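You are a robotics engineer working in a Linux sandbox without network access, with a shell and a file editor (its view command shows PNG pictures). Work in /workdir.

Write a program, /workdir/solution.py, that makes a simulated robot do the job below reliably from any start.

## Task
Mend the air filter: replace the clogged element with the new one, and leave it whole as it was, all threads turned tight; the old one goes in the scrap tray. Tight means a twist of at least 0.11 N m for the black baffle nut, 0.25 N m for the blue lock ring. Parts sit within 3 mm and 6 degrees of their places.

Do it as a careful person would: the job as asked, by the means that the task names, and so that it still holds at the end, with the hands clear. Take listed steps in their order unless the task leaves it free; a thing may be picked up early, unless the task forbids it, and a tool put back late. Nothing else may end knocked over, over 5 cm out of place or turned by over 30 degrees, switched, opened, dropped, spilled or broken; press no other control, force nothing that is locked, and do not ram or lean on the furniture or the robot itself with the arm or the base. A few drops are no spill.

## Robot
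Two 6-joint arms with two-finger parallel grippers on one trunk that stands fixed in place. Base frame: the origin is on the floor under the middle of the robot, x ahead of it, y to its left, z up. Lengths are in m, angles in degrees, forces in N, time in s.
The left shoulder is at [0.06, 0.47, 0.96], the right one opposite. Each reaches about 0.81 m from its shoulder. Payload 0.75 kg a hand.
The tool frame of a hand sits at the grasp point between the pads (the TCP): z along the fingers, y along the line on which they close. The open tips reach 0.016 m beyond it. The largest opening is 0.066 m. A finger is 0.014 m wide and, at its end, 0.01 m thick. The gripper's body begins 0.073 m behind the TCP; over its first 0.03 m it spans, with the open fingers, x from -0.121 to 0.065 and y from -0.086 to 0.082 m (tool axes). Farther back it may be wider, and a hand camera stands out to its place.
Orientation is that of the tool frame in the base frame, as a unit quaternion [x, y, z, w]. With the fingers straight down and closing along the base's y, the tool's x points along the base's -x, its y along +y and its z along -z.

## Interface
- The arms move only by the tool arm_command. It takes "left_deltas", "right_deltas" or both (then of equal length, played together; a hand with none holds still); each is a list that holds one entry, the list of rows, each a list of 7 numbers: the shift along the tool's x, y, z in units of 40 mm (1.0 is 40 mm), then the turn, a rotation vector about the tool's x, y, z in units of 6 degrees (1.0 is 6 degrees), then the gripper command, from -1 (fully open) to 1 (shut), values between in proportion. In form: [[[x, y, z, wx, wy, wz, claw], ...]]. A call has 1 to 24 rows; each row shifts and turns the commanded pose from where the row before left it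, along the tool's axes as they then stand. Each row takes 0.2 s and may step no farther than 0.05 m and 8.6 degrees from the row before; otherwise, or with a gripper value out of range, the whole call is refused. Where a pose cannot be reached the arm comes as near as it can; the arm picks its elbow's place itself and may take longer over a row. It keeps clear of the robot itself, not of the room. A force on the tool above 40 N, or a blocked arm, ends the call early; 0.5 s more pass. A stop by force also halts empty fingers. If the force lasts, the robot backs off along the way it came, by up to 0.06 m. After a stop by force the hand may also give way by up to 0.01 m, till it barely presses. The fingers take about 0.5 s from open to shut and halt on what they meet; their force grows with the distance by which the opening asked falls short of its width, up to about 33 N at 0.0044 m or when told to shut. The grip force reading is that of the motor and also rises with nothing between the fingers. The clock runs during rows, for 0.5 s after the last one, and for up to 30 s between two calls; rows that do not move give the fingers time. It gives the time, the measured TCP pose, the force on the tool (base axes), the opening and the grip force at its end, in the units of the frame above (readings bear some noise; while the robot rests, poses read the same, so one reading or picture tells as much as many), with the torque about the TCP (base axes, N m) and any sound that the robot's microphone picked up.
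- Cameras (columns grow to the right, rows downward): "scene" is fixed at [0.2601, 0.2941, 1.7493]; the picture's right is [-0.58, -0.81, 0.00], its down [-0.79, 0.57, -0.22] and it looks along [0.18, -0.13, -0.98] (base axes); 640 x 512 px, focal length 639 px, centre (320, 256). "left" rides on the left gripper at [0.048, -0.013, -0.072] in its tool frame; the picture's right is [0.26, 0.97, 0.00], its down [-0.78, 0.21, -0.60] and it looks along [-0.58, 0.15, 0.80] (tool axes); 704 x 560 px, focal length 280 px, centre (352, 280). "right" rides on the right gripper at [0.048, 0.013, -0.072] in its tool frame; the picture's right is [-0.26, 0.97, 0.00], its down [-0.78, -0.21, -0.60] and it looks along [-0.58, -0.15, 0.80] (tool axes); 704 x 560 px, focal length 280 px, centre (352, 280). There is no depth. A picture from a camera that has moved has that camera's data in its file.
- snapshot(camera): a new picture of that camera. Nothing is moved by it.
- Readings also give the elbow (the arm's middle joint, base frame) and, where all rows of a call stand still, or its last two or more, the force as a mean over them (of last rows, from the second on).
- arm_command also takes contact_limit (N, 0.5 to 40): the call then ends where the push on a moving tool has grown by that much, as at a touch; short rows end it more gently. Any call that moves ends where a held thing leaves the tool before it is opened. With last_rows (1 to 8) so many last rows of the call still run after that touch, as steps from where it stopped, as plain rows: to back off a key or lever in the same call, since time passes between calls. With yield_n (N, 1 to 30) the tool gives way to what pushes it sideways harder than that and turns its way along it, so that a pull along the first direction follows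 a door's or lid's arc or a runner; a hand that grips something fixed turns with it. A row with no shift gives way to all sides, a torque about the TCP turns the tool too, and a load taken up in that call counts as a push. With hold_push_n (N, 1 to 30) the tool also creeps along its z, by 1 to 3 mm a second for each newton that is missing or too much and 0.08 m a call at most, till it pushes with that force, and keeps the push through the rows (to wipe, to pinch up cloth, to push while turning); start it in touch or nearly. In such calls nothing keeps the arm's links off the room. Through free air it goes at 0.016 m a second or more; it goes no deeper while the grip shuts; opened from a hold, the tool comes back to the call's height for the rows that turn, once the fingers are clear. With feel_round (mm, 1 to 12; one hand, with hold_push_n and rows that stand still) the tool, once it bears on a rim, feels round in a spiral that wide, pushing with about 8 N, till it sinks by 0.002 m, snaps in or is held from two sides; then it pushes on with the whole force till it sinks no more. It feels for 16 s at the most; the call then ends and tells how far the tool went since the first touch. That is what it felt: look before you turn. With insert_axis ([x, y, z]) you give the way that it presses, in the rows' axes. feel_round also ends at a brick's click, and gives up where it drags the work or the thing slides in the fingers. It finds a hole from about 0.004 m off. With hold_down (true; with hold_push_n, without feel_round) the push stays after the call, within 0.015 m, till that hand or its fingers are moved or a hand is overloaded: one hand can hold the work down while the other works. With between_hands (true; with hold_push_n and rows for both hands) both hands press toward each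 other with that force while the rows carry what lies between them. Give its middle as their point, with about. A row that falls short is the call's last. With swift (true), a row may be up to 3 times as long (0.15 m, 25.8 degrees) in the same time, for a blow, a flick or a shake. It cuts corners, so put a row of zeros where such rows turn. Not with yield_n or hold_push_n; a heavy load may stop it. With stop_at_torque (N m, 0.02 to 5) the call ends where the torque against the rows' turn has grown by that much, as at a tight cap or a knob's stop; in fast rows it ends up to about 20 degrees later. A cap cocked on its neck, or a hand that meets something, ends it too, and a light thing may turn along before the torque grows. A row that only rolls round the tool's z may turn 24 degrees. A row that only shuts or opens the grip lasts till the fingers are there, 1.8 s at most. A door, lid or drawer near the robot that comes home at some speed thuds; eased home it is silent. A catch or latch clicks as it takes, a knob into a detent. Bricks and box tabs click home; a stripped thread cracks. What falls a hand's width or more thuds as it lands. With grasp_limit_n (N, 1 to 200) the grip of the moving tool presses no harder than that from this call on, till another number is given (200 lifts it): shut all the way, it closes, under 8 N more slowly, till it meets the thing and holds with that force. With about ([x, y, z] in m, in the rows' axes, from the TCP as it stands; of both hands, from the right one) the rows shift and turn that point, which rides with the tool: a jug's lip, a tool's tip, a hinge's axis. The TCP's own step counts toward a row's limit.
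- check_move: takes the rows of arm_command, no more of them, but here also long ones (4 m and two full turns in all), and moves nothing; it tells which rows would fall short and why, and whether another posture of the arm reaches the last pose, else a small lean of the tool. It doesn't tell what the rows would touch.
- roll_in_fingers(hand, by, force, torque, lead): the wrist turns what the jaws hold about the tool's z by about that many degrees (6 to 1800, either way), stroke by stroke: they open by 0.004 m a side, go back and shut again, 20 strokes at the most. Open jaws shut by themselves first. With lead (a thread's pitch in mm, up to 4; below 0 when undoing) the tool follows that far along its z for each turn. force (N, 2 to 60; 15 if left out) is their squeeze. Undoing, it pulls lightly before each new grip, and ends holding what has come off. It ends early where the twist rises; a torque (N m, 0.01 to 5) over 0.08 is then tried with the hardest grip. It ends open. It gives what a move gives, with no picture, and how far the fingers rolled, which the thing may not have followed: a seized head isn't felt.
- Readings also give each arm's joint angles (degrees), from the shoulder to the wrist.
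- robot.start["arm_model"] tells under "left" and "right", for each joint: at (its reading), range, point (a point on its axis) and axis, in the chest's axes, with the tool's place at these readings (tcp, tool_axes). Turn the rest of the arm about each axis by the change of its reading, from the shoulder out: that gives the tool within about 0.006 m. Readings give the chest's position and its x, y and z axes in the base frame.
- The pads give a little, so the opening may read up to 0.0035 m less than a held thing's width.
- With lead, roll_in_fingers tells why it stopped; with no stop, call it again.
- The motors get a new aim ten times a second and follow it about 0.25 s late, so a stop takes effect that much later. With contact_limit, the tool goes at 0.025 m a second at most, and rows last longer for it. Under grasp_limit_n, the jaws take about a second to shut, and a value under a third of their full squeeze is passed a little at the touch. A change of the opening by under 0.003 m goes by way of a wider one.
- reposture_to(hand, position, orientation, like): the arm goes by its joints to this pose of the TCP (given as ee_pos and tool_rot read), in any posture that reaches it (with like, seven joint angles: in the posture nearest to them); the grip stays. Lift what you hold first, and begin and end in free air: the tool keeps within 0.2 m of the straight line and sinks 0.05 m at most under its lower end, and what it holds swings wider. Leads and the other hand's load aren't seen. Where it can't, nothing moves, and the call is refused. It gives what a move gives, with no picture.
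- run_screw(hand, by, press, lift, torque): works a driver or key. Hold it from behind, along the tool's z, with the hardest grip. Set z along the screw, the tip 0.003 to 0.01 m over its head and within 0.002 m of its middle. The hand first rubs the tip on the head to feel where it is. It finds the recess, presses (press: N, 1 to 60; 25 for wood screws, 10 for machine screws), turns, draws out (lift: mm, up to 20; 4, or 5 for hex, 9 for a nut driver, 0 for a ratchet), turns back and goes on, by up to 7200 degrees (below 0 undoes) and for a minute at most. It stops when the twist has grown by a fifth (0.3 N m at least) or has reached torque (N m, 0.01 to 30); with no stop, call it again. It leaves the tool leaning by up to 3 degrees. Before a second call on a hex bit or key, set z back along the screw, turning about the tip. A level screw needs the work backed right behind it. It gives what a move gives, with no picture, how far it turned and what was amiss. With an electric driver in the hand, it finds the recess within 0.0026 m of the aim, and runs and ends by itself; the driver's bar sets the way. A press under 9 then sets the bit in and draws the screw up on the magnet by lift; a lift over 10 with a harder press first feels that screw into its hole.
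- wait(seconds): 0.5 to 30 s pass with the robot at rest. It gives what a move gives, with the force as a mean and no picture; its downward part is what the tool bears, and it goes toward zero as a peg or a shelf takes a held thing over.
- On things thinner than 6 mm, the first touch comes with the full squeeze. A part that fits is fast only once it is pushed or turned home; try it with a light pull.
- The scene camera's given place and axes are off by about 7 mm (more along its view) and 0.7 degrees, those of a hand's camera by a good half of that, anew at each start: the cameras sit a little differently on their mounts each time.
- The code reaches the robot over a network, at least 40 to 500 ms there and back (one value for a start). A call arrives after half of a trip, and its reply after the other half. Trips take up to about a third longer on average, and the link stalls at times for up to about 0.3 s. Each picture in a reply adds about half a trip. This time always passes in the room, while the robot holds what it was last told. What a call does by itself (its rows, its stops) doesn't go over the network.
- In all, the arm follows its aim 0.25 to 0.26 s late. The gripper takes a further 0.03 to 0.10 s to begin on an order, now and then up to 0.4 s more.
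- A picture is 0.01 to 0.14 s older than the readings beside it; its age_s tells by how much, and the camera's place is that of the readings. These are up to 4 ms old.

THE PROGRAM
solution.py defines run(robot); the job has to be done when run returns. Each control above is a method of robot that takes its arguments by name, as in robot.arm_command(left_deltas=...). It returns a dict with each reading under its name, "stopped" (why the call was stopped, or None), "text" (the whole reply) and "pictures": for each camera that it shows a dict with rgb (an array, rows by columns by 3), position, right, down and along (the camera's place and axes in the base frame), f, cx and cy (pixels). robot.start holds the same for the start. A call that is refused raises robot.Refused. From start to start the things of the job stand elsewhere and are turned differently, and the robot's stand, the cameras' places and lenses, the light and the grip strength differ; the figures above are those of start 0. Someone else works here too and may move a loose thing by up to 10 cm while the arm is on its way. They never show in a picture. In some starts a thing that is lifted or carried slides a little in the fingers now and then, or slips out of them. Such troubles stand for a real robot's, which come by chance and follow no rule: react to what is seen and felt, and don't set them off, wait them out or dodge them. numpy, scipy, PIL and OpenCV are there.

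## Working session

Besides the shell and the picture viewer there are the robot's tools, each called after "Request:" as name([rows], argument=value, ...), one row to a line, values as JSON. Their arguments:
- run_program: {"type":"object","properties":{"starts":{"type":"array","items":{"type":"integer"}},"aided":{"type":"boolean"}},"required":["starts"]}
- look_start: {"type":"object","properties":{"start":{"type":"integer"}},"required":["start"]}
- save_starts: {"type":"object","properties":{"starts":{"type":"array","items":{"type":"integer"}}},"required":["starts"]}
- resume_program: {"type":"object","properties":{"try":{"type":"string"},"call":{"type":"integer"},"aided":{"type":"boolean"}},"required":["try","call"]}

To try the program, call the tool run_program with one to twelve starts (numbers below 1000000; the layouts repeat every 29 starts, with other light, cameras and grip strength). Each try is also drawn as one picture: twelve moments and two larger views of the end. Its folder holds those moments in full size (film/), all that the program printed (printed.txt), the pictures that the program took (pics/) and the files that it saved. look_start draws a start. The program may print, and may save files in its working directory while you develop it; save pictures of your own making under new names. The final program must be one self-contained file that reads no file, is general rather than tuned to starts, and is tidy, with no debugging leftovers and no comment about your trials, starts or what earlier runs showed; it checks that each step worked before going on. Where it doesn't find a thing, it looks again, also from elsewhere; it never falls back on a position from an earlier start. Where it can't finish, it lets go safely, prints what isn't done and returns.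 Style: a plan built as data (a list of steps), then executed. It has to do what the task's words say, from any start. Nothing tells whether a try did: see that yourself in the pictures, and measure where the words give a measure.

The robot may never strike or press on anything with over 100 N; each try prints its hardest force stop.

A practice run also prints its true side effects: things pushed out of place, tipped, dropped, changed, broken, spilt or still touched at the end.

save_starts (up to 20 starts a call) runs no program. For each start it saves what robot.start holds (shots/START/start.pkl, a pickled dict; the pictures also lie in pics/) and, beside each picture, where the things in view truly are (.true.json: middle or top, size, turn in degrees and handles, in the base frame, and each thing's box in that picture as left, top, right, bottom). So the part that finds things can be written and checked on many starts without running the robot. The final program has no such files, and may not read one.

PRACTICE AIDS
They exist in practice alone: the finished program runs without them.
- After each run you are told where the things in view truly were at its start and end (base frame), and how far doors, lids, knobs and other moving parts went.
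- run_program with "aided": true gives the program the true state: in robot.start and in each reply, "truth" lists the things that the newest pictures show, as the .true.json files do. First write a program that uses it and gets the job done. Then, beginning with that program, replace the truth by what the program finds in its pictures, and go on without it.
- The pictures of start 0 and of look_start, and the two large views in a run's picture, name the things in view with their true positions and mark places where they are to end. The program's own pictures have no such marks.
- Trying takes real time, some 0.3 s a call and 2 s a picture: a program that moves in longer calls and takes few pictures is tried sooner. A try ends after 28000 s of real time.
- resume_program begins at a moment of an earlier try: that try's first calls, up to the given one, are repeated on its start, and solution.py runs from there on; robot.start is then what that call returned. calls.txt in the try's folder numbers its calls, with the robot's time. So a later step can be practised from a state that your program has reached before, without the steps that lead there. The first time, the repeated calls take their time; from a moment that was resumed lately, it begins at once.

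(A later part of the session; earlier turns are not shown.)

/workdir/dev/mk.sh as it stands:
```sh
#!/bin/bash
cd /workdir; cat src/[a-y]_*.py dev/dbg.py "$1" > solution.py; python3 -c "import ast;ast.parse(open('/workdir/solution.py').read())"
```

```bash
cd /workdir; sed -n 1,330p src/e_job.py
```

```text
# ---------------------------------------------------------------- the job

PINCH = 0.008        # the pads bear this far beyond the TCP
OVER_STUD = 0.112    # a part held this high clears the filter's stud
STROKE = 150         # the wrist's reading at either end of a stroke
LIGHT, FIRM, HARDEST = 10, 20, 200       # grips


class Job:
    """What is known of the bench, and the steps of the job."""

    def __init__(self, robot):
        self.robot = robot
        self.arms = [Arm(robot, "left"), Arm(robot, "right")]
        self.hand = self.arms[0]
        element = dict(grip_height=0.028, width=0.0236, stances={0: 0, 90: 0.03, 180: 0.15}, rest=0.059, leeway=0.003,
                       reversible=True)
        ring = Part("lock ring", "blue", RING, loose_ring_model, loose_ring_model, grip_height=0.0, width=0.0577,
                    stances=dict.fromkeys((95, 117, 137, 180), 0.03), coloured=0.25)
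        self.parts = {
            "bowl": Part("bowl", "blue", RING + BOWL + DRAIN, bowl_model, bowl_model, grip_height=0.050, width=0.0368,
                         stances={0: 0}, rest=0.0544, leeway=0.0035, sink=0.005, ring=ring),
            "nut": Part("baffle nut", "black", NUT, nut_model, close_nut_model, grip_height=0.021, width=0.0215,
                        stances={0: 0, 103: 0.03, 180: 0.15}, rest=0.095, leeway=0.0005),
            "old": Part("clogged element", "brown", ELEMENT, element_model, close_element_model, **element),
            "new": Part("new element", "white", ELEMENT, element_model, close_element_model, **element),
        }
        self.threads = {
            "ring": Thread("lock ring", self.parts["bowl"], ring_model,
                           grip_height=0.0206, width=0.0577, pitch=0.002, seat=RING_SEAT, tight=0.25),
            "nut": Thread("baffle nut", self.parts["nut"], close_nut_model,
                          grip_height=0.0225, width=0.0215, pitch=0.001, seat=0.089, tight=0.11),
        }
        for thread in self.threads.values():
            thread.part.pose = standing(thread.seat * UP)
        self.parts["old"].pose = standing(element["rest"] * UP)
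        self.tray, self.rim = None, []
        self.skews = itertools.cycle((0, 20, -20))
        self.free = np.zeros(GRID.shape[:2], bool)       # where bare bench has been seen
        self.blocked = np.zeros(GRID.shape[:2], bool)

    # -------- seeing

    def on_axis(self):
        """The columns that stand on the filter's axis."""
        columns = [(0.016, 0.05, 0.06), (0.004, 0.06, 0.104)]
        for part in self.parts.values():
            if part.on_filter and all(arm.load is not part for arm in self.arms):
                columns += [(radius + 0.002, low + part.pose[2, 3], high + part.pose[2, 3] + 0.003)
                            for radius, low, high in part.columns]
        return columns

    def look(self, arm):
        """Take a picture, and bring the hold on a carried part, the arm's place and the map up to date."""
        view = arm.look()
        if arm.load:
            self.measure_hold(arm, view)
            view.blind |= covered(view, apply(arm.load.pose, arm.load.points)) > 0
        arm.placed = arm.place_by(view, base_model(self.on_axis()))
        if arm.load:
            arm.load.pose = arm.tool @ arm.hold
        if arm.calibrated:
            self.free |= from_above(view, "green", 0.0)[0] > 0.9
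        return view

    def measure_hold(self, arm, view):
        """Find how a carried part sits in the fingers; it may have slid."""
        tool, part, fits = arm.tool, arm.load, []
        for slide in (0, -0.003, 0.003, -0.006, 0.006, -0.009, -0.012):
            guess = raised(tool @ arm.hold, slide)
            fits.append(Fit(view, part.close_model, guess, [0.003, 0.0006, 0.003, 0.008, 0.06, 1e-4], (8, 5, 3, 2)))
            if fits[0].support > 0.8:
                break
        best = max(fits, key=lambda fit: fit.support - 0.05 * (fit is not fits[0]))
        if best.support > 0.55:
            arm.hold = inv(tool) @ best.pose
        part.pose = tool @ arm.hold
        return best.support

    def sight(self, view, part):
        """Update a part's pose from a view: near where it was, else anywhere on the bench or on the filter."""
        found = [(0.0, None)]
        if part.pose is not None:
            found = [fit_part(view, part.ring if part.ring and tilt_of(part.pose) > 45 else part, part.pose)]
        if found[0][0] < (0.6 if part.on_filter else 0.8):
            found += [search_part(view, shape) for shape in (part, part.ring) if shape]
            if part.lost:
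                found += [fit_part(view, part, standing((part.rest + extra) * UP)) for extra in (0, 0.005, 0.01)]
        found.sort(key=lambda fit: -fit[0])
        for support, pose in found:
            if support < max(0.5, found[0][0] - 0.15) or support < 0.62 and pose[2, 3] < 0.04:
                break
            pose = judge_by_drain(view, part, pose) if part.ring else pose
            if pose is not None:
                part.pose, part.lost = pose, False
                return True
        return False

    def stations(self, near):
        """Poses from which to search the bench, those for a last known place first; they vary from search to search."""
        skew = next(self.skews)
        home = unit(sum(arm.shoulder for arm in self.arms) * (1, 1, 0))
        side = np.cross(UP, home)
        places = [0.06 * home + across * side for across in (0.0, -0.15, 0.15, -0.3, 0.3)]
        if near is not None:
            places = sorted([near * (1, 1, 0), *places], key=lambda place: norm(place[:2] - near[:2]))
        for height, turns in ((0.2, (0, 100)), (0.17, (-100, 145))):
            for place in places:
                arm = min(self.arms, key=lambda arm: norm(place - arm.shoulder) - 0.1 * (arm is self.hand))
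                reach = (place - arm.shoulder) * (1, 1, 0)
                point = place - unit(reach) * max(0.0, norm(reach) - 0.54)
                for turn in turns:
                    yield arm, pointing_down(point + height * UP, arm.bearing(point) + turn + skew)

    def hunt(self, name, near, found):
        """Look from one station after another until found(view) holds."""
        for arm, tool in self.stations(near):
            if not any(other.load for other in self.arms if other is not arm):
                self.travel(arm, tool)
                if found(self.look(arm)):
                    return
        raise Trouble(f"the {name} is nowhere to be seen")

    def locate(self, part):
        near = None if part.pose is None else part.pose[:3, 3]
        self.hunt(part.name, near, lambda view: self.sight(view, part))

    def sight_tray(self, view):
        corners = find_tray(view)
        if corners is not None:
            self.tray = corners.mean(0)
            self.rim = np.linspace(corners, np.roll(corners, 1, 0), 8, endpoint=False).reshape(-1, 3)
        return corners is not None

    # -------- room to move

    def things(self, without=None):
        """What stands on the bench, as columns (x, y, radius, top)."""
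        things = [(0, 0, 0.043, 0.046), (0, 0, 0.026, 0.06), (0, -0.028, 0.066, 0.014), (0, 0.028, 0.066, 0.014),
                  (0, 0, 0.016, 0.105)]
        if self.tray is not None:
            things += [(*self.tray[:2], 0.075, 0.004), *((x, y, 0.008, 0.03) for x, y, _ in self.rim)]
        for part in self.parts.values():
            if part.pose is not None and part is not without and all(arm.load is not part for arm in self.arms):
                points = apply(part.pose, part.points)
                middle = points[:, :2].mean(0)
                things.append((*middle, norm(points[:, :2] - middle, axis=1).max(), points[:, 2].max()))
        return np.array(things)

    def room(self):
        """For each cell, how far it lies within the bench that is bare or bears known things."""
        known = ndimage.binary_closing(self.free, iterations=2)
        for x, y, radius, _ in self.things():
            known |= norm(GRID[..., :2] - (x, y), axis=-1) < radius + 0.02
        known &= ~self.blocked
        return CELL * (ndimage.distance_transform_edt(known) - ndimage.distance_transform_edt(~known))

    def best_pose(self, arm, options, part):
        """Of (cost, tool pose, ...) the cheapest in reach at which the hand clears all but part, or None."""
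        things, room, rated = self.things(part), self.room(), []
        shape = hand_points(part.handle.gape)
        shape = np.r_[shape, shape - 0.04 * UP]
        if arm.load:
            shape = np.r_[shape, [apply(arm.hold, part.height * UP)]]
        for cost, tool, *rest in options:
            points = apply(tool, shape)
            aside = norm(points[:, None, :2] - things[:, :2], axis=2) - things[:, 2]
            gap = np.maximum(aside, points[:, 2:] - things[:, 3]).min()
            if gap > 0.001 and points[:, 2].min() > 0.0005:
                gap = min(gap, apply(arm.bench, points)[:, 0].min() - TRUNK_FRONT)
                cells = ((points[:, :2] - GRID[0, 0, :2]) / CELL).T
                overhang = excess(0.015, ndimage.map_coordinates(room, cells, order=1, mode="nearest"))
                wrist = abs(wrap(yaw_of(tool) - arm.bearing(tool[:3, 3])))
                cost += 400 * excess(0.018, gap) + 30 * overhang.max() + 30 * overhang.mean() + wrist / 300
                rated.append((cost, tool, *rest))
        for option in sorted(rated, key=lambda option: option[0]):
            margins = 0.005 * unit(option[1][:3, 3] - arm.shoulder), 0.04 * UP
            if all(arm.solve(frame(origin=margin) @ option[1]) is not None for margin in margins):
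                return option
        return None

    def free_spots(self, part, takers):
        """(cost, place) on the bare bench, near the filter, where these arms can set a part down and take it up."""
        places, things, room = GRID[..., :2], self.things(part), self.room()
        aside = norm(places[..., None, :] - things[:, :2], axis=-1) - things[:, 2]
        score = (2 * np.minimum(np.minimum(room, aside.min(-1)), part.radius + 0.02) + 0.6 * np.minimum(room, 0.09)
                 + 0.6 * np.minimum(aside[..., things[:, 3] > 0.07].min(-1), 0.11)
                 + 0.5 * np.minimum(aside.min(-1), 0.06) - 0.15 * norm(places, axis=-1))
        for arm in takers:
            reach = norm(places - arm.shoulder[:2], axis=-1)
            score -= 3 * excess(0.28, reach) + 3 * excess(reach, 0.555) + 0.3 * excess(reach, 0.47)
        score -= 1.5 * excess(TRUNK_FRONT + 0.12, apply(self.hand.bench, GRID)[..., 0])
        score[np.minimum(room, aside.min(-1)) < part.radius + 0.004] = -np.inf
        spots = []
        while len(spots) < 12 and score.max() > -np.inf:
            spots.append((-100 * score.max(), GRID.reshape(-1, 3)[score.argmax()]))
            score[norm(GRID - spots[-1][1], axis=-1) < 0.04] = -np.inf
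        return spots

    # -------- moving

    def rest(self, arm):
        """Take a hand up and back, away from the work."""
        middle = sum(other.shoulder for other in self.arms) / 2
        across = unit(arm.shoulder - middle)
        ahead = unit(-middle - across * (-middle @ across) - UP * -middle[2])
        place = arm.shoulder + 0.3 * ahead - 0.06 * across + 0.06 * UP
        if norm(arm.tool[:3, 3] - place) > 0.05:
            self.rise(arm, arm.tool)
            arm.move(pointing_down(place, arm.bearing(place)))

    def safe_height(self, arm, tool):
        """The TCP's height at which the hand and its load pass over everything."""
        points = hand_points(OPEN)
        if arm.load:
            points = np.r_[points, apply(arm.hold, arm.load.points)]
        return self.things()[:, 3].max() + 0.022 - min((points @ pose[2, :3]).min() for pose in (tool, arm.tool))

    def rise(self, arm, toward):
        lack = self.safe_height(arm, toward) - arm.tool[2, 3]
        if lack > 0.008:
            arm.move(arm.in_reach(raised(arm.tool, lack)), step=0.015)

    def travel(self, arm, tool):
        """Go over everything to a pose, or to the place above it if it lies lower."""
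        for other in self.arms:
            if other is not arm:
                self.rest(other)
        self.rise(arm, tool)
        arm.move(arm.in_reach(raised(tool, max(0.0, self.safe_height(arm, tool) - tool[2, 3]))))

    def press(self, arm, tool, step):
        """Go down to a pose, and on beyond it by a few such steps until something holds the hand up."""
        for depth in np.arange(4) * step + step - 0.001:
            if arm.move(raised(tool, -depth), step=0.003, learn=False)[2] < -0.001 - 0.65 * step:
                return

    def withdraw(self, arm, part):
        """Let go and draw the fingers back along themselves until they are clear of the part."""
        arm.ease()
        arm.open(arm.opening + GAPE)
        arm.move(arm.in_reach(arm.tool @ frame(origin=-(part.height - part.grip_height + 0.035) * UP)), step=0.01)

    # -------- taking up and setting down

    def grasps(self, part, leans):
        """The ways to take a part as it stands or lies: (cost, tool pose). To hold it askew costs more."""
        axis, tilt, handle, ways = part.pose[:3, 2], tilt_of(part.pose), part.handle, []
        if tilt < 45:
            middle = apply(part.pose, (part.grip_height - PINCH) * UP)
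        else:
            middle = apply(part.pose, handle.waist)
            middle[2] = max(middle[2] + 0.002, 0.0125)
        crosswise = 12 < tilt < 168 or handle is not part
        for yaw in heading_of(axis) + np.array([0, 180]) if crosswise else range(0, 360, 15):
            for lean in leans:
                tool = pointing_down(middle, yaw) @ frame(turned((0, lean, 0))) @ frame(origin=-PINCH * UP)
                along = np.clip(-tool[:3, 2] @ axis, -1, 1)
                slant = math.degrees(math.acos(abs(along) if part.reversible else along))
                if handle is part:
                    ways.append((slant / 10, tool))
                elif tool[:2, 2] @ axis[:2] < 1e-6:       # not over the bowl, which sticks out on the other side
                    ways.append((abs(slant - min(tilt, 163)) / 10, tool))
        return ways

    def pick(self, arm, part, tool):
        """Take a part up with the planned grasp, unless it is no longer as the plan had it."""
        planned, handle = part.pose, part.handle
        self.travel(arm, pointing_down(tool[:3, 3], yaw_of(tool)))
        arm.open(OPEN)
        hover = handle.height - handle.grip_height + TIP + 0.012
        for back, must_see in ((hover, True), (0.0, True), (0.0, False)):
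            if not self.sight(self.look(arm), part) and must_see:
                return self.locate(part)
            shift = apply(part.pose, handle.waist) - apply(planned, handle.waist)
            if norm(shift) > 0.015 or abs(part.pose[:3, 2] @ planned[:3, 2]) < 0.96:
                return
            aim = frame(origin=shift) @ tool @ frame(origin=-back * UP)
            if back:
                arm.open(handle.gape)
                if tilt_of(tool) < 179:
                    self.travel(arm, aim)
                arm.move(arm.in_reach(aim), step=0.015)
            elif norm(aim[:3, 3] - arm.tool[:3, 3]) > 0.0012:
                arm.move(aim, step=0.01, within=0.0008)
        arm.shut(FIRM if handle is part else HARDEST, handle.width)
        hold = inv(arm.tool) @ part.pose
        if part.reversible and hold[2, 2] > 0:
            hold = hold @ frame(turned((0, 180, 0)), part.height * UP)
        hold[1, 3], axis = 0.0, unit(hold[:3, 2] * (1, 0, 1))
        hold[:3, :3] = np.c_[np.cross((0, -1, 0), axis), (0, -1, 0), axis]
        arm.take(part, hold)
        lift = OVER_STUD - part.pose[2, 3] if part.on_filter else 0.03
        arm.move(arm.in_reach(raised(arm.tool, max(lift, 0.01))), step=0.005)
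        if handle is not part:
            self.upend(arm)
        self.look(arm)

    def upend(self, arm):
        """Tip the held ring farther over, so that the bowl slides home in it."""
        place, tilt = arm.tool[:3, 3], tilt_of(arm.tool @ arm.hold)
        lean = np.clip(arm.slant - np.sign(arm.slant) * (tilt + 25), -45, 45)
        side = np.copysign(90, wrap(yaw_of(arm.tool) - arm.bearing(place)))
        self.travel(arm, pointing_down(place, arm.bearing(place) + side) @ frame(turned((0, lean, 0))))

    def set_down(self, arm, spots):
        """Stand the carried part at one of spots(), or as nearly upright as the hand can turn it."""
        part = arm.load
        for _ in range(4):
            _, tool, resting = self.plan_place(arm, spots())
            self.travel(arm, tool)
            view = self.look(arm)
            bare, seen = from_above(view, "green", 0.0)
            near = norm(GRID[..., :2] - resting[:2, 3], axis=-1) < part.radius + 0.008
            taken = near & seen & (bare + from_above(view, "yellow", 0.0)[0] < 0.5)
            if taken.sum() < 8:
                break
            self.blocked |= taken
        arm.move(raised(resting @ inv(arm.hold), 0.02), step=0.015)
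        self.look(arm)
        self.press(arm, resting @ inv(arm.hold), 0.0035)
        part.pose = arm.tool @ arm.hold
        self.withdraw(arm, part)

    def plan_place(self, arm, spots):
        """(cost, tool pose, part's pose) for resting the carried part at the best of these spots."""
        part, options = arm.load, []
        least = LYING - 6 if arm.opening > part.width + 0.012 else 0.0       # held by its ring, it could slide out
        tilts = {np.sign(arm.slant) * max(least, abs(arm.slant) - lean) for lean in (52, 44, 36, 28, 15)}
```

```bash
cd /workdir; sed -n 331,605p src/e_job.py; cat src/f_run.py; cat dev/dbg.py; cat dev/ed.py
```

```text
        for tilt in tilts:
            for cost, spot in spots:
                for yaw in range(0, 360, 15):
                    resting = standing(spot, yaw) @ part.resting(tilt)
                    options.append((cost + abs(tilt) / 4, resting @ inv(arm.hold), resting))
        option = self.best_pose(arm, options, part)
        if option is None:
            raise Trouble(f"the {arm.name} hand cannot set the {part.name} down")
        return option

    def fetch(self, part):
        """Get a part into the working hand, gripped along its axis; if need be, stand it up or hand it on first."""
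        for _ in range(12):
            if self.hand.load is part and abs(self.hand.slant) < 15:
                return
            holders = [arm for arm in self.arms if arm.load]
            if holders:
                self.put_by(holders[0])
            elif part.pose is None or part.lost:
                self.locate(part)
            else:
                self.take_up(part)
        raise Trouble(f"the {part.name} could not be taken up")

    def take_up(self, part):
        """With the working hand from straight above if it can, else with the nearer hand, else look for it anew."""
        part.pose = raised(part.pose, excess(0.0, apply(part.pose, part.handle.points)[:, 2].min()))
        arms = sorted(self.arms, key=lambda arm: norm(arm.shoulder - part.pose[:3, 3]) - 0.05 * (arm is self.hand))
        ways = [(arm, (0, 15, -15, 28, -28, 38, -38, 46, -46)) for arm in arms]
        for arm, leans in [(self.hand, [0])] * (tilt_of(part.pose) < 12) + ways:
            option = self.best_pose(arm, self.grasps(part, leans), part)
            if option is not None:
                return self.pick(arm, part, option[1])
        print(f"Neither hand can reach the {part.name} where it is seen.")
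        part.lost = True

    def put_by(self, arm):
        """Set the carried part down on a free spot that the working hand reaches."""
        part = arm.load
        self.set_down(arm, lambda: self.free_spots(part, {arm, self.hand}))
        self.confirm(arm, part)

    def confirm(self, arm, part):
        """See where a part has come to rest."""
        if not self.sight(self.look(arm), part):
            self.locate(part)

    # -------- threads

    def thread_height(self, thread):
        """Look, and return the height of a part on its thread."""
        part, view = thread.part, self.look(self.hand)
        spread = [4e-4, 4e-4, 0.003, 0.004, 0.004, 1e-4]
        fits = [Fit(view, thread.model, standing((part.pose[2, 3] + up) * UP), spread) for up in (-0.002, 0, 0.002)]
        fit = max(fits, key=lambda fit: fit.count)
        if fit.support < 0.55:
            raise Trouble(f"the {thread.name} is not seen on its thread")
        part.pose = standing(fit.pose[2, 3] * UP)
        return fit.pose[2, 3]

    def over_thread(self, thread, wrist, above=0.0):
        place = (thread.part.pose[2, 3] + thread.grip_height + above) * UP
        return pointing_down(place, self.hand.bearing(place) + wrist)

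    def straddle(self, thread, wrist):
        """Bring the open fingers down round a threaded part."""
        arm = self.hand
        self.travel(arm, self.over_thread(thread, wrist))
        arm.open(OPEN)
        for above in (0.03, 0.012):
            self.look(arm)
            arm.move(self.over_thread(thread, wrist, above), step=0.01, within=0.0015)

    def grip_thread(self, thread, wrist, force):
        self.hand.move(self.over_thread(thread, wrist), step=0.005, within=0.0008)
        self.hand.shut(force, thread.width)

    def swing_back(self, thread, start):
        self.hand.open(thread.width + GAPE)
        self.hand.roll(start)

    # -------- the steps

    def survey(self):
        """Find the filter: in the first pictures, else with each hand held out in one direction after another."""
        stations = [(arm, bearing) for bearing in (0, 35, -35) for arm in self.arms]
        views = [View(picture) for picture in self.robot.start["pictures"].values()]
        while not any(arm.state[6:].any() for arm in self.arms):
            support, pose = max((find_filter(view, BENCH_HEIGHTS) for view in views), key=lambda found: found[0])
            if support > 0.6:
                for arm in self.arms:
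                    arm.state[6:] = *pose[:3, 3], yaw_of(pose)
            elif stations:
                arm, bearing = stations.pop(0)
                heading = bearing - 30 * np.sign(arm.shoulder[1])
                arm.move(pointing_down(arm.shoulder + turned((0, 0, heading)) @ (0.4, 0, 0.08), heading))
                views = [arm.look(), View(self.robot.snapshot(camera="scene")["pictures"]["scene"])]
            else:
                raise Trouble("the filter is nowhere to be seen")
        self.hand = min(self.arms, key=lambda arm: norm(arm.shoulder))
        for arm in sorted(self.arms, key=lambda arm: arm is self.hand):
            self.calibrate(arm)

    def over_plate(self, arm, turn=0):
        """A pose from which this hand's camera sees the whole of the filter's plate."""
        place = unit(arm.shoulder * (1, 1, 0)) * max(0.02, norm(arm.shoulder[:2]) - 0.5) + 0.2 * UP
        return pointing_down(place, arm.bearing(place) + turn)

    def calibrate(self, arm):
        """Learn where the camera sits on the hand and where the hand is against the filter's plate."""
        good, mounted = 0, False
        for turn in (0, 60, -60, 30, -30, 110, -110) if arm is self.hand else (0, 40, -40, 20, -20, 0):
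            self.travel(arm, self.over_plate(arm, turn))
            mounted = mounted or arm.find_mount()
            if mounted and not arm.calibrated:
                view = arm.look()
                support, pose = find_filter(view, (-0.02, 0.0, 0.02))
                arm.calibrated = support > 0.6 and arm.place_by(view, base_model(self.on_axis()), pose)
            if arm.calibrated:
                view = self.look(arm)
                good += arm.placed
                self.sight_tray(view)
                if good > 1 or self.parts["new"].pose is None:
                    self.sight(view, self.parts["new"])
            if good == 3:
                return
        if not good:
            raise Trouble(f"the {arm.name} hand's camera does not make out the filter's plate")

    def find_the_rest(self):
        if self.tray is None:
            self.hunt("scrap tray", None, self.sight_tray)
        if self.parts["new"].pose is None:
            self.locate(self.parts["new"])

    def unscrew(self, key):
        """Turn a part back, stroke by stroke, until it is well off its seat and rises no more."""
        thread = self.threads[key]
        if self.hand.load or not thread.part.on_filter:
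            return
        self.straddle(thread, -STROKE)
        heights = [self.thread_height(thread)]
        if not thread.gauged:
            thread.seat, thread.gauged = heights[0], True
        for _ in range(16):
            self.grip_thread(thread, -STROKE, FIRM if heights[-1] - thread.seat > 0.6 * thread.pitch else HARDEST)
            self.hand.roll(STROKE)
            self.swing_back(thread, -STROKE)
            heights.append(self.thread_height(thread))
            rising = len(heights) < 3 or heights[-1] - heights[-3] >= 0.7 * thread.pitch
            if not rising and heights[-1] - thread.seat > 0.003:
                thread.part.rest = np.mean(heights[-2:])
                return
        raise Trouble(f"the {thread.name} does not come off its thread")

    def set_aside(self, key):
        part = self.parts[key]
        if part.on_filter or self.hand.load is part or tilt_of(part.pose) > 12:
            self.fetch(part)
            self.put_by(self.hand)
        if part.on_filter:
            raise Trouble(f"the {part.name} is still on the filter")

    def in_tray(self, part):
        return not part.on_filter and norm(part.pose[:2, 3] - self.tray[:2]) < 0.045

    def scrap(self, key):
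        part, arm = self.parts[key], self.hand
        if arm.load is part or not self.in_tray(part):
            self.fetch(part)
            self.travel(arm, self.plan_place(arm, [(0, self.tray)])[1])
            if not self.sight_tray(self.look(arm)):
                self.hunt("scrap tray", self.tray, self.sight_tray)
            self.set_down(arm, lambda: [(0, self.tray + 0.004 * UP)])
        self.travel(arm, pointing_down(self.tray + 0.17 * UP, yaw_of(arm.tool)))
        self.sight_tray(self.look(arm))
        self.confirm(arm, part)
        if not self.in_tray(part):
            raise Trouble(f"the {part.name} is not in the scrap tray")

    def mount(self, key):
        """Lower a part over the filter's stud until it bears, and let go only when it is seen to sit there."""
        part, arm = self.parts[key], self.hand
        self.fetch(part)
        yaw = arm.bearing((0, 0)) + np.clip(wrap(-part.turn - arm.bearing((0, 0))), -90, 90)

        def at(height, nudge=(0, 0)):
            spin = turn_of((pointing_down((0, 0, 0), yaw) @ arm.hold)[:3, :3])[2]
            return standing((*nudge, height), spin) @ inv(arm.hold)

        self.travel(arm, at(OVER_STUD))
        for nudge in ((0, 0), (0, 0), (0.0015, 0), (-0.0015, 0), (0, 0.0015), (0, -0.0015)):
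            for height in np.linspace(OVER_STUD, part.rest + 0.008, 3):
                self.look(arm)
                arm.move(at(height, nudge), step=0.006, within=0.0008)
            self.press(arm, at(part.rest - part.sink, nudge), 0.0015)
            self.look(arm)
            if part.sits:
                break
            arm.move(raised(arm.tool, OVER_STUD - part.pose[2, 3]), step=0.006)
        else:
            raise Trouble(f"the {part.name} does not go down onto its seat")
        self.withdraw(arm, part)
        part.lost = True
        self.confirm(arm, part)
        if not part.on_filter or part.pose[2, 3] > part.rest + 0.004:
            raise Trouble(f"the {part.name} does not stay in its place")

    def tighten(self, thread):
        """Turn a seated part on in small steps and let go. Returns whether the twist was reached."""
        arm, most = self.hand, 0.0
        wanted = 2 * thread.tight + 0.06         # with a margin, as the wrist's friction shows in the reading
        self.grip_thread(thread, STROKE, HARDEST)
        for count in range(30):
            arm.roll(arm.command[5] - 2.5)
            most = max(most, arm.twist())
            if most >= wanted or (count > 8 and most < 0.1):
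                break
        self.swing_back(thread, STROKE)
        return most >= wanted

    def screw_tight(self, key):
        thread = self.threads[key]
        self.straddle(thread, STROKE)
        heights = [self.thread_height(thread)]
        while len(heights) < 6 or heights[-6] - heights[-1] > thread.pitch:
            self.grip_thread(thread, STROKE, LIGHT)
            free = self.hand.roll(-STROKE, stop_at_torque=0.1)
            self.swing_back(thread, STROKE)
            heights.append(self.thread_height(thread))
            stalled = not free or heights[-2] - heights[-1] < 0.4 * thread.pitch
            if stalled and heights[-1] - thread.seat < 0.002 and self.tighten(thread):
                return
        raise Trouble(f"the {thread.name} does not run home on its thread")

    def clear_hands(self):
        for arm in self.arms:
            self.rest(arm)
            if arm.tool[2, 3] < self.safe_height(arm, arm.tool):
                raise Trouble(f"the {arm.name} hand is not clear of the work")

    # -------- when a step goes wrong

    def regain_place(self, arm):
        """Doubt the joint offsets, and learn them again from good views of the plate."""
        arm.covariance[:6, :6] += 0.7 ** 2 * np.eye(6)
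        for turn in (50, -50, 0):
            self.travel(arm, self.over_plate(arm, turn))
            self.look(arm)

    def recover(self):
        """Stop pressing, get the hands up, make sure of where they are and find again whatever has fallen."""
        for arm in self.arms:
            arm.ease()
            if not arm.load:
                arm.open(OPEN)
            if arm.calibrated:
                self.rise(arm, arm.tool)
        for arm in self.arms:
            if arm.calibrated and not arm.placed and (arm.load or arm is self.hand):
                self.regain_place(arm)
            if arm.load and arm is not self.hand:
                self.put_by(arm)
        for part in self.parts.values():
            if part.lost:
                self.confirm(min(self.arms, key=lambda arm: norm(arm.tool[:3, 3] - part.pose[:3, 3])), part)

    def let_go(self):
        """Stand whatever is still held on the bench and take the hands away."""
        for arm in self.arms:
            if arm.load:
                self.put_by(arm)
            arm.open(OPEN)
        if self.hand.calibrated:
            self.clear_hands()


# ---------------------------------------------------------------- the plan

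ATTEMPTS = 5

# Each step: its words, what is done, and what is done first when it has to be tried again.
PLAN = [
    ("find the filter", (Job.survey,), []),
    ("find the scrap tray and the new element", (Job.find_the_rest,), []),
    ("unscrew the lock ring", (Job.unscrew, "ring"), []),
    ("set the bowl and its ring aside", (Job.set_aside, "bowl"), []),
    ("unscrew the baffle nut", (Job.unscrew, "nut"), []),
    ("set the baffle nut aside", (Job.set_aside, "nut"), []),
    ("put the clogged element in the scrap tray", (Job.scrap, "old"), []),
    ("put the new element on the filter", (Job.mount, "new"), []),
    ("put the baffle nut on the stud", (Job.mount, "nut"), []),
    ("turn the baffle nut tight", (Job.screw_tight, "nut"), [(Job.unscrew, "nut"), (Job.mount, "nut")]),
    ("put the bowl and its ring back", (Job.mount, "bowl"), []),
    ("turn the lock ring tight", (Job.screw_tight, "ring"), [(Job.unscrew, "ring"), (Job.mount, "bowl")]),
    ("see that the clogged element still lies in the scrap tray", (Job.scrap, "old"), []),
    ("take the hands clear", (Job.clear_hands,), []),
]


def carry_out(job, words, action, repair):
    """Do one step, recovering and trying again where it goes wrong. Returns whether it was done."""
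    actions = [action]
    for _ in range(ATTEMPTS):
        try:
            for method, *arguments in actions:
                method(job, *arguments)
            return True
        except (Trouble, job.robot.Refused) as trouble:
            print(f"Trying to {words}: {trouble}.")
            actions = [(Job.recover,), *repair, action]
    return False


def run(robot):
    job = Job(robot)
    for number, step in enumerate(PLAN):
        if not carry_out(job, *step):
            carry_out(job, "let go", (Job.let_go,), [])
            print("Not done:", "; ".join(words for words, *_ in PLAN[number:]) + ".")
            return
    print("The filter is mended and the clogged element is in the scrap tray.")

import pickle, time, os
np.set_printoptions(precision=2, suppress=True, linewidth=170)
def mm(v): return np.round(np.asarray(v)*1000,1).tolist()
class D: job=None; calls=0; F=None; log=[]; truth={}; t=0; out=None; step=''
def P(*a):
    D.out=D.out or open('dbg.txt','w'); print(f'{D.t:.0f}/{D.calls}',*a,file=D.out,flush=True)
def state(arm,tag=''):
    T=arm.tool; r=arm.reply; h=arm.name
    P(tag,h[0],mm(T[:3,3]),'lean %.1f'%(180-tilt_of(T)),'q6 %.1f'%arm.joints[5],'lag',np.round(arm.command-arm.joints-arm.sag,1).tolist(),'op',mm(arm.opening),r[h+'_grasp_force'],'Tz',r[h+'_ft_torque'][2],(r['stopped'] or '')[:70])
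NAMES={'bowl':'blue lock ring','baffle nut':'black baffle nut','clogged element':'clogged element','new element':'new element'}
def tstr(part):
    t=D.truth.get(NAMES[part.name])
    if not t or D.F is None: return ''
    return f" TRUE {np.round((np.array(t['centre'][:2])-D.F)*1000).tolist()} foot {(t['foot_top_z'][0]-.74)*1000:.0f} tilt {t['tilt']} yaw {t['yaw']}"
def pstr(p): return 'None' if p is None else f'{mm(p[:3,3])} tilt {tilt_of(p):.1f}'
class Spy:
    def __init__(s,robot): s.r=robot; s.start=robot.start; s.Refused=robot.Refused; s.see(robot.start)
    def see(s,r):
        D.t=r.get('time',D.t)
        if r.get('truth'):
            D.truth={t['name']:t for t in r['truth']}
            if D.F is None and 'yellow swirl ring' in D.truth: D.F=np.array(D.truth['yellow swirl ring']['centre'][:2])
        for l in r['text'].split('\n'):
            if not l.startswith(('left_','right_','chest','time')) and 'stopped' not in l and l.strip() and 'truth' not in l and 'picture' not in l and 'taken' not in l and 'joints allow' not in l and 'stops so far' not in l: P('   text:',l[:150])
        return r
    def __getattr__(s,n):
        def call(**k):
            D.calls+=1; return s.see(getattr(s.r,n)(**k))
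        return call
def hook(cls,name,after):
    f=getattr(cls,name)
    def g(self,*a,**k):
        try: r=f(self,*a,**k)
        except Trouble as e:
            if not getattr(e,'told',0): P('TROUBLE in',name,e); e.told=1
            raise
        after(self,r,*a,**k); return r
    g.__name__=name; setattr(cls,name,g); return g
def _look(job,v,arm):
    D.log.append(dict(tag=f'{D.t:.0f} {D.step[:22]}',pose=v.pose.copy(),tool=arm.tool,mount=arm.mount,opening=arm.opening,f=v.f,centre=v.centre,blind=np.packbits(v.blind),hand=arm.name,rgb=cv2.imencode('.jpg',v.rgb,[1,96])[1].tobytes(),hold=arm.hold if arm.load else None,load=arm.load and arm.load.name,F=D.F,truth={n:t for n,t in D.truth.items() if n in (*NAMES.values(),'clear filter bowl','scrap tray')}))
    if not arm.placed and 'ring' not in D.step and 'nut' not in D.step: pass
_place=Arm.place_by
def place_by(arm,*a):
    was=arm.tool[:3,3]; r=_place(arm,*a); jump=arm.tool[:3,3]-was
    if norm(jump)>.002: P(f'  #{len(D.log)} jump',mm(jump))
    return r
Arm.place_by=place_by
hook(Job,'look',_look)
hook(Job,'measure_hold',lambda job,r,arm,v:P(f'  #{len(D.log)} hold',mm(arm.hold[:3,3]),'%.1f'%math.degrees(math.atan2(arm.hold[0,2],-arm.hold[2,2])),'s %.2f'%r,'at',pstr(arm.load.pose),tstr(arm.load)))
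hook(Job,'sight',lambda job,r,v,part:P(f'  #{len(D.log)-1} sight',part.name,r,pstr(part.pose),tstr(part)))
hook(Job,'sight_tray',lambda job,r,v:P(f'  #{len(D.log)-1} tray',r,job.tray))
hook(Job,'thread_height',lambda job,r,t:P(f'  #{len(D.log)-1} height',mm(r),tstr(t.part)))
hook(Job,'press',lambda job,r,arm,tool,d:state(arm,f'  press aim {mm(tool[:3,3])}'))
hook(Job,'pick',lambda job,r,arm,part,tool:P(' pick',part.name,arm.name,bool(arm.load),mm(tool[:3,3]),'yaw %.0f lean %.0f'%(yaw_of(tool),180-tilt_of(tool))))
hook(Job,'plan_place',lambda job,r,*a:P('  place cost %.1f'%r[0],pstr(r[2]),'yaw %.0f lean %.0f'%(yaw_of(r[1]),180-tilt_of(r[1]))))
hook(Arm,'shut',lambda arm,r,*a:state(arm,'   shut'))
D.tw=[]
hook(Arm,'twist',lambda arm,r:D.tw.append(r))
def _tight(job,r,t): P('  tighten',r,D.tw); D.tw=[]
hook(Job,'tighten',_tight)
hook(Arm,'roll',lambda arm,r,*a,**k:None if r else state(arm,'  stroke stop'))
hook(Job,'recover',lambda job,r:P(' recovered'))
hook(Arm,'move',lambda *a,**k:None)
_play=Arm.play
def play(arm,*a,**k):
    try: return _play(arm,*a,**k)
    except Trouble as e: state(arm,'  STOP'); raise
Arm.play=play
hook(Arm,'find_mount',lambda arm,r:P('  mount',arm.name,r,mm(arm.mount[:3,3])))
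def _step(words,f,k):
    def g(job,*a):
        D.job=job; D.step=words
        for arm in job.arms: arm.robot=None
        rb=job.robot; job.robot=None
        pickle.dump(dict(job={n:v for n,v in job.__dict__.items() if n in('tray','rim','free','blocked')},hand=job.arms.index(job.hand),parts={n:p.pose for n,p in job.parts.items()},more={n:(p.rest,p.turn) for n,p in job.parts.items()},seats={n:(t.seat,t.gauged) for n,t in job.threads.items()},
            arms=[{n:v for n,v in arm.__dict__.items() if n not in('robot','fit','load','reply','move')} for arm in job.arms],F=D.F,calls=D.calls),open(f'step{k}.pkl' if not os.path.exists(f'step{k}.pkl') else f'step{k}_{D.calls}.pkl','wb'))
        job.robot=rb
        for arm in job.arms: arm.robot=rb
        P('STEP',k,words,'real %.0f'%(time.time()-D.t0))
        try: return getattr(job,f.__name__)(*a)
        except Trouble as e:
            if not getattr(e,'told',0): P('TROUBLE',e)
            raise
    return g
RESUME=None
_run=run; _init=Job.__init__
def _resumed(job,robot):
    if RESUME:
        st=pickle.load(open(f'/workdir/runs/{RESUME[0]}/step{RESUME[1]}.pkl','rb')); now=robot.start
        robot.start=pickle.load(open(f'/workdir/runs/{RESUME[0]}/start.pkl','rb')); _init(job,robot)
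        job.__dict__.update(st['job']); job.hand=job.arms[st['hand']]; D.F=st['F']; D.calls=st['calls']
        for n,p in st['parts'].items(): job.parts[n].pose=p
        for n,p in st.get('more',{}).items(): job.parts[n].rest,job.parts[n].turn=p
        for n,p in st.get('seats',{}).items(): job.threads[n].seat,job.threads[n].gauged=p
        for arm,a in zip(job.arms,st['arms']): arm.__dict__.update(a); arm.read(now)
    else: _init(job,robot)
    pickle.dump(robot.start,open('start.pkl','wb'))
Job.__init__=_resumed
def run(robot):
    D.t0=time.time()
    def nothing(job): pass
    Job.nothing=nothing
    PLAN.append(('end',(nothing,),[]))
    PLAN[:]=[(w,(_step(w,f,k),*a),rep) for k,(w,(f,*a),rep) in enumerate(PLAN)]
    if RESUME: del PLAN[:int(str(RESUME[1]).split('_')[0])]
    try: _run(Spy(robot))
    finally:
        pickle.dump(D.log,open('log.pkl','wb')); P({n:(t['centre'],t['tilt']) for n,t in D.truth.items() if n in NAMES.values()}); P('END real %.0f'%(time.time()-D.t0))
def sub(path, old, new):
    s=open(path).read(); assert s.count(old)==1,(path,old[:60],s.count(old)); open(path,'w').write(s.replace(old,new))
def redo(path, name, new):
    """replace a def (method or function) by name"""
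    import re
    s=open(path).read(); m=re.search(r'^( *)def '+name+r'\(',s,re.M); assert m,name
    ind=len(m[1]); lines=s[m.start():].split('\n'); n=1
    while n<len(lines) and (not lines[n].strip() or len(lines[n])-len(lines[n].lstrip())>ind): n+=1
    while not lines[n-1].strip(): n-=1
    open(path,'w').write(s[:m.start()]+new.strip('\n')+'\n'+'\n'.join(lines[n:]))
A='src/a_geo.py';B='src/b_vis.py';C='src/c_arm.py';D='src/d_bench.py';E='src/e_job.py';F='src/f_run.py'
```

```bash
cd /workdir; dev/mk.sh dev/x10.py && echo ok
```

```text
ok
```

Request:
run_program(starts=[1,3,12,14,5,20], aided=true)

```text
start 1: the program ran to its end; ended at 570 s after 293 calls; force stops 0; side effects: none; picture: runs/039_start1/film.png
truly, at the start (base frame, m): yellow swirl ring middle [0.415, 0.08, 0.796], turned -90.0 degrees; new element middle [0.521, -0.148, 0.755], turned -175.0 degrees; clear filter bowl middle [0.415, 0.08, 0.831], turned -90.0 degrees; black baffle nut middle [0.415, 0.08, 0.836], turned -90.0 degrees; blue lock ring middle [0.415, 0.08, 0.797], turned -90.0 degrees; clogged element middle [0.415, 0.08, 0.814], turned -90.0 degrees; filter scrap top [0.378, 0.295, 0.744], turned -73.0 degrees; scrap tray middle [0.378, 0.295, 0.754], turned -73.0 degrees; leaflet middle [0.659, 0.03, 0.873], turned -89.0 degrees
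truly, at the end (base frame, m): yellow swirl ring middle [0.415, 0.08, 0.796], turned -90.0 degrees; new element middle [0.521, -0.148, 0.755], turned -175.0 degrees; clear filter bowl middle [0.428, 0.203, 0.768], turned -12.0 degrees; black baffle nut middle [0.415, 0.08, 0.836], turned -90.0 degrees; blue lock ring middle [0.432, 0.214, 0.748], turned -63.0 degrees; clogged element middle [0.415, 0.08, 0.814], turned -90.0 degrees; filter scrap top [0.389, 0.308, 0.744], turned -80.0 degrees; scrap tray middle [0.389, 0.308, 0.754], turned -80.0 degrees; green abrasive flap middle [0.381, -0.494, 0.766], turned 0.0 degrees; blue abrasive flap middle [0.445, -0.494, 0.766], turned 0.0 degrees; blue abrasive flap middle [0.381, -0.54, 0.766], turned 0.0 degrees; red abrasive flap middle [0.445, -0.54, 0.766], turned 0.0 degrees; leaflet middle [0.659, 0.03, 0.873], turned -89.0 degrees; red abrasive flap middle [0.381, -0.586, 0.766], turned 0.0 degrees; red abrasive flap middle [0.509, -0.494, 0.766], turned 0.0 degrees; cream flap holder middle [0.445, -0.54, 0.747], turned -90.0 degrees
Neither hand can reach the bowl where it is seen.
Neither hand can reach the bowl where it is seen.
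Neither hand can reach the bowl where it is seen.
Neither hand can reach the bowl where it is seen.
Trying to fetch: the bowl could not be taken up.
Trying to fetch: the left hand cannot reach [0.09 0.24 0.05].
Neither hand can reach the bowl where it is seen.
Neither hand can reach the bowl where it is seen.
Neither hand can reach the bowl where it is seen.
Neither hand can reach the bowl where it is seen.
Neither hand can reach the bowl where it is seen.
Neither hand can reach the bowl where it is seen.
Trying to fetch: the bowl could not be taken up.
Neither hand can reach the bowl where it is seen.
Neither hand can reach the bowl where it is seen.
Neither hand can reach the bowl where it is seen.
Neither hand can reach the bowl where it is seen.
Neither hand can reach the bowl where it is seen.
Neither hand can reach the bowl where it is seen.
Trying to fetch: the bowl could not be taken up.
Neither hand can reach the bowl where it is seen.
Neither hand can reach the bowl where it is seen.
Neither hand can reach the bowl where it is seen.
Neither hand can reach the bowl where it is seen.
Neither hand can reach the bowl where it is seen.
Neither hand can reach the bowl where it is seen.
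Trying to fetch: the bowl could not be taken up.
The filter is mended and the clogged element is in the scrap tray.

start 3: the program ran to its end; ended at 455 s after 176 calls; force stops 0; side effects: none; picture: runs/039_start3/film.png
truly, at the start (base frame, m): yellow swirl ring middle [0.465, 0.13, 0.796], turned -90.0 degrees; new element middle [0.353, -0.074, 0.755], turned -121.0 degrees; clear filter bowl middle [0.465, 0.13, 0.831], turned -90.0 degrees; black baffle nut middle [0.465, 0.13, 0.836], turned -90.0 degrees; blue lock ring middle [0.465, 0.13, 0.797], turned -90.0 degrees; clogged element middle [0.465, 0.13, 0.814], turned -90.0 degrees; filter scrap top [0.371, 0.384, 0.744], turned -84.0 degrees; scrap tray middle [0.371, 0.384, 0.754], turned -84.0 degrees
truly, at the end (base frame, m): yellow swirl ring middle [0.465, 0.13, 0.796], turned -90.0 degrees; new element middle [0.353, -0.074, 0.755], turned -121.0 degrees; clear filter bowl middle [0.493, 0.282, 0.767], turned 84.0 degrees; black baffle nut middle [0.465, 0.13, 0.836], turned -90.0 degrees; blue lock ring middle [0.495, 0.283, 0.768], turned 105.0 degrees; clogged element middle [0.465, 0.13, 0.814], turned -90.0 degrees; filter scrap top [0.371, 0.384, 0.744], turned -84.0 degrees; scrap tray middle [0.371, 0.384, 0.754], turned -84.0 degrees; cream flap holder middle [0.495, -0.49, 0.747], turned -90.0 degrees; leaflet middle [0.792, 0.104, 0.873], turned -74.0 degrees
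The filter is mended and the clogged element is in the scrap tray.

start 12: the program ran to its end; ended at 415 s after 186 calls; force stops 0; side effects: none; picture: runs/039_start12/film.png
truly, at the start (base frame, m): yellow swirl ring middle [0.315, 0.08, 0.796], turned -90.0 degrees; new element middle [0.407, 0.06, 0.755], turned 43.0 degrees; clear filter bowl middle [0.315, 0.08, 0.831], turned -90.0 degrees; black baffle nut middle [0.315, 0.08, 0.836], turned -90.0 degrees; blue lock ring middle [0.315, 0.08, 0.797], turned -90.0 degrees; clogged element middle [0.315, 0.08, 0.814], turned -90.0 degrees; filter scrap top [0.376, 0.272, 0.744], turned -70.0 degrees; leaflet middle [0.642, -0.049, 0.873], turned -108.0 degrees; scrap tray middle [0.376, 0.272, 0.754], turned -70.0 degrees
truly, at the end (base frame, m): yellow swirl ring middle [0.315, 0.08, 0.796], turned -90.0 degrees; new element middle [0.422, 0.048, 0.755], turned 4.0 degrees; clear filter bowl middle [0.743, 0.238, 0.761], turned 102.0 degrees; black baffle nut middle [0.315, 0.08, 0.836], turned -90.0 degrees; blue lock ring middle [0.463, 0.14, 0.748], turned 100.0 degrees; clogged element middle [0.315, 0.08, 0.814], turned -90.0 degrees; filter scrap top [0.376, 0.272, 0.744], turned -70.0 degrees; scrap tray middle [0.376, 0.272, 0.754], turned -70.0 degrees; green abrasive flap middle [0.281, -0.494, 0.766], turned 0.0 degrees; leaflet middle [0.642, -0.049, 0.873], turned -108.0 degrees; cream flap holder middle [0.345, -0.54, 0.747], turned -90.0 degrees
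The filter is mended and the clogged element is in the scrap tray.

start 14: the program ran to its end; ended at 436 s after 213 calls; force stops 0; side effects: none; picture: runs/039_start14/film.png
truly, at the start (base frame, m): yellow swirl ring middle [0.415, 0.13, 0.796], turned -90.0 degrees; new element middle [0.375, 0.04, 0.755], turned 125.0 degrees; clear filter bowl middle [0.415, 0.13, 0.831], turned -90.0 degrees; black baffle nut middle [0.415, 0.13, 0.836], turned -90.0 degrees; blue lock ring middle [0.415, 0.13, 0.797], turned -90.0 degrees; clogged element middle [0.415, 0.13, 0.814], turned -90.0 degrees; filter scrap top [0.497, 0.355, 0.744], turned -97.0 degrees; scrap tray middle [0.497, 0.355, 0.754], turned -97.0 degrees
truly, at the end (base frame, m): yellow swirl ring middle [0.415, 0.13, 0.796], turned -90.0 degrees; new element middle [0.375, 0.04, 0.755], turned 125.0 degrees; clear filter bowl middle [0.346, 0.292, 0.761], turned 136.0 degrees; black baffle nut middle [0.415, 0.13, 0.836], turned -90.0 degrees; blue lock ring middle [0.37, 0.391, 0.769], turned 120.0 degrees; clogged element middle [0.415, 0.13, 0.814], turned -90.0 degrees; filter scrap top [0.497, 0.355, 0.744], turned -97.0 degrees; blue abrasive flap middle [0.445, -0.444, 0.766], turned 0.0 degrees; scrap tray middle [0.497, 0.355, 0.754], turned -97.0 degrees; cream flap holder middle [0.445, -0.49, 0.747], turned -90.0 degrees; leaflet middle [0.731, 0.139, 0.873], turned -109.0 degrees
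The filter is mended and the clogged element is in the scrap tray.

start 5: the program ran to its end; ended at 1003 s after 437 calls; force stops 0; side effects: none; picture: runs/039_start5/film.png
truly, at the start (base frame, m): yellow swirl ring middle [0.415, 0.08, 0.796], turned -90.0 degrees; new element middle [0.309, -0.058, 0.755], turned 124.0 degrees; clear filter bowl middle [0.415, 0.08, 0.831], turned -90.0 degrees; black baffle nut middle [0.415, 0.08, 0.836], turned -90.0 degrees; blue lock ring middle [0.415, 0.08, 0.797], turned -90.0 degrees; clogged element middle [0.415, 0.08, 0.814], turned -90.0 degrees; filter scrap top [0.378, 0.232, 0.744], turned -83.0 degrees; scrap tray middle [0.378, 0.232, 0.754], turned -83.0 degrees; leaflet middle [0.65, -0.002, 0.873], turned -80.0 degrees
truly, at the end (base frame, m): yellow swirl ring middle [0.415, 0.08, 0.796], turned -90.0 degrees; new element middle [0.309, -0.058, 0.755], turned 124.0 degrees; clear filter bowl middle [0.414, 0.17, 0.785], turned -157.0 degrees; black baffle nut middle [0.415, 0.08, 0.836], turned -90.0 degrees; blue lock ring middle [0.422, 0.148, 0.767], turned -118.0 degrees; clogged element middle [0.415, 0.08, 0.814], turned -90.0 degrees; filter scrap top [0.378, 0.234, 0.744], turned -82.0 degrees; scrap tray middle [0.378, 0.234, 0.754], turned -82.0 degrees; green abrasive flap middle [0.381, -0.494, 0.766], turned 0.0 degrees; blue abrasive flap middle [0.445, -0.494, 0.766], turned 0.0 degrees; blue abrasive flap middle [0.381, -0.54, 0.766], turned 0.0 degrees; red abrasive flap middle [0.445, -0.54, 0.766], turned 0.0 degrees; red abrasive flap middle [0.509, -0.494, 0.766], turned 0.0 degrees; leaflet middle [0.65, -0.002, 0.873], turned -80.0 degrees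; red abrasive flap middle [0.381, -0.586, 0.766], turned 0.0 degrees; cream flap holder middle [0.445, -0.54, 0.747], turned -90.0 degrees
Neither hand can reach the bowl where it is seen.
Neither hand can reach the bowl where it is seen.
Trying to fetch: the bowl could not be taken up.
Trying to fetch: the bowl could not be taken up.
Neither hand can reach the bowl where it is seen.
Neither hand can reach the bowl where it is seen.
Trying to fetch: the bowl could not be taken up.
The filter is mended and the clogged element is in the scrap tray.

start 20: the program ran to its end; ended at 425 s after 187 calls; force stops 0; side effects: none; picture: runs/039_start20/film.png
truly, at the start (base frame, m): yellow swirl ring middle [0.365, 0.13, 0.796], turned -90.0 degrees; new element middle [0.368, -0.044, 0.755], turned -29.0 degrees; clear filter bowl middle [0.365, 0.13, 0.831], turned -90.0 degrees; black baffle nut middle [0.365, 0.13, 0.836], turned -90.0 degrees; blue lock ring middle [0.365, 0.13, 0.797], turned -90.0 degrees; clogged element middle [0.365, 0.13, 0.814], turned -90.0 degrees; filter scrap top [0.311, 0.392, 0.744], turned -92.0 degrees; scrap tray middle [0.311, 0.392, 0.754], turned -92.0 degrees; leaflet middle [0.623, 0.022, 0.873], turned -102.0 degrees
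truly, at the end (base frame, m): yellow swirl ring middle [0.365, 0.13, 0.796], turned -90.0 degrees; new element middle [0.368, -0.044, 0.755], turned -29.0 degrees; clear filter bowl middle [0.489, 0.452, 0.761], turned 93.0 degrees; black baffle nut middle [0.365, 0.13, 0.836], turned -90.0 degrees; blue lock ring middle [0.461, 0.219, 0.748], turned 51.0 degrees; clogged element middle [0.365, 0.13, 0.814], turned -90.0 degrees; filter scrap top [0.311, 0.392, 0.744], turned -92.0 degrees; scrap tray middle [0.311, 0.392, 0.754], turned -92.0 degrees; leaflet middle [0.623, 0.022, 0.873], turned -102.0 degrees; red abrasive flap middle [0.459, -0.444, 0.766], turned 0.0 degrees; cream flap holder middle [0.395, -0.49, 0.747], turned -90.0 degrees; blue abrasive flap middle [0.331, -0.49, 0.766], turned 0.0 degrees; red abrasive flap middle [0.331, -0.536, 0.766], turned 0.0 degrees
The filter is mended and the clogged element is in the scrap tray.
```

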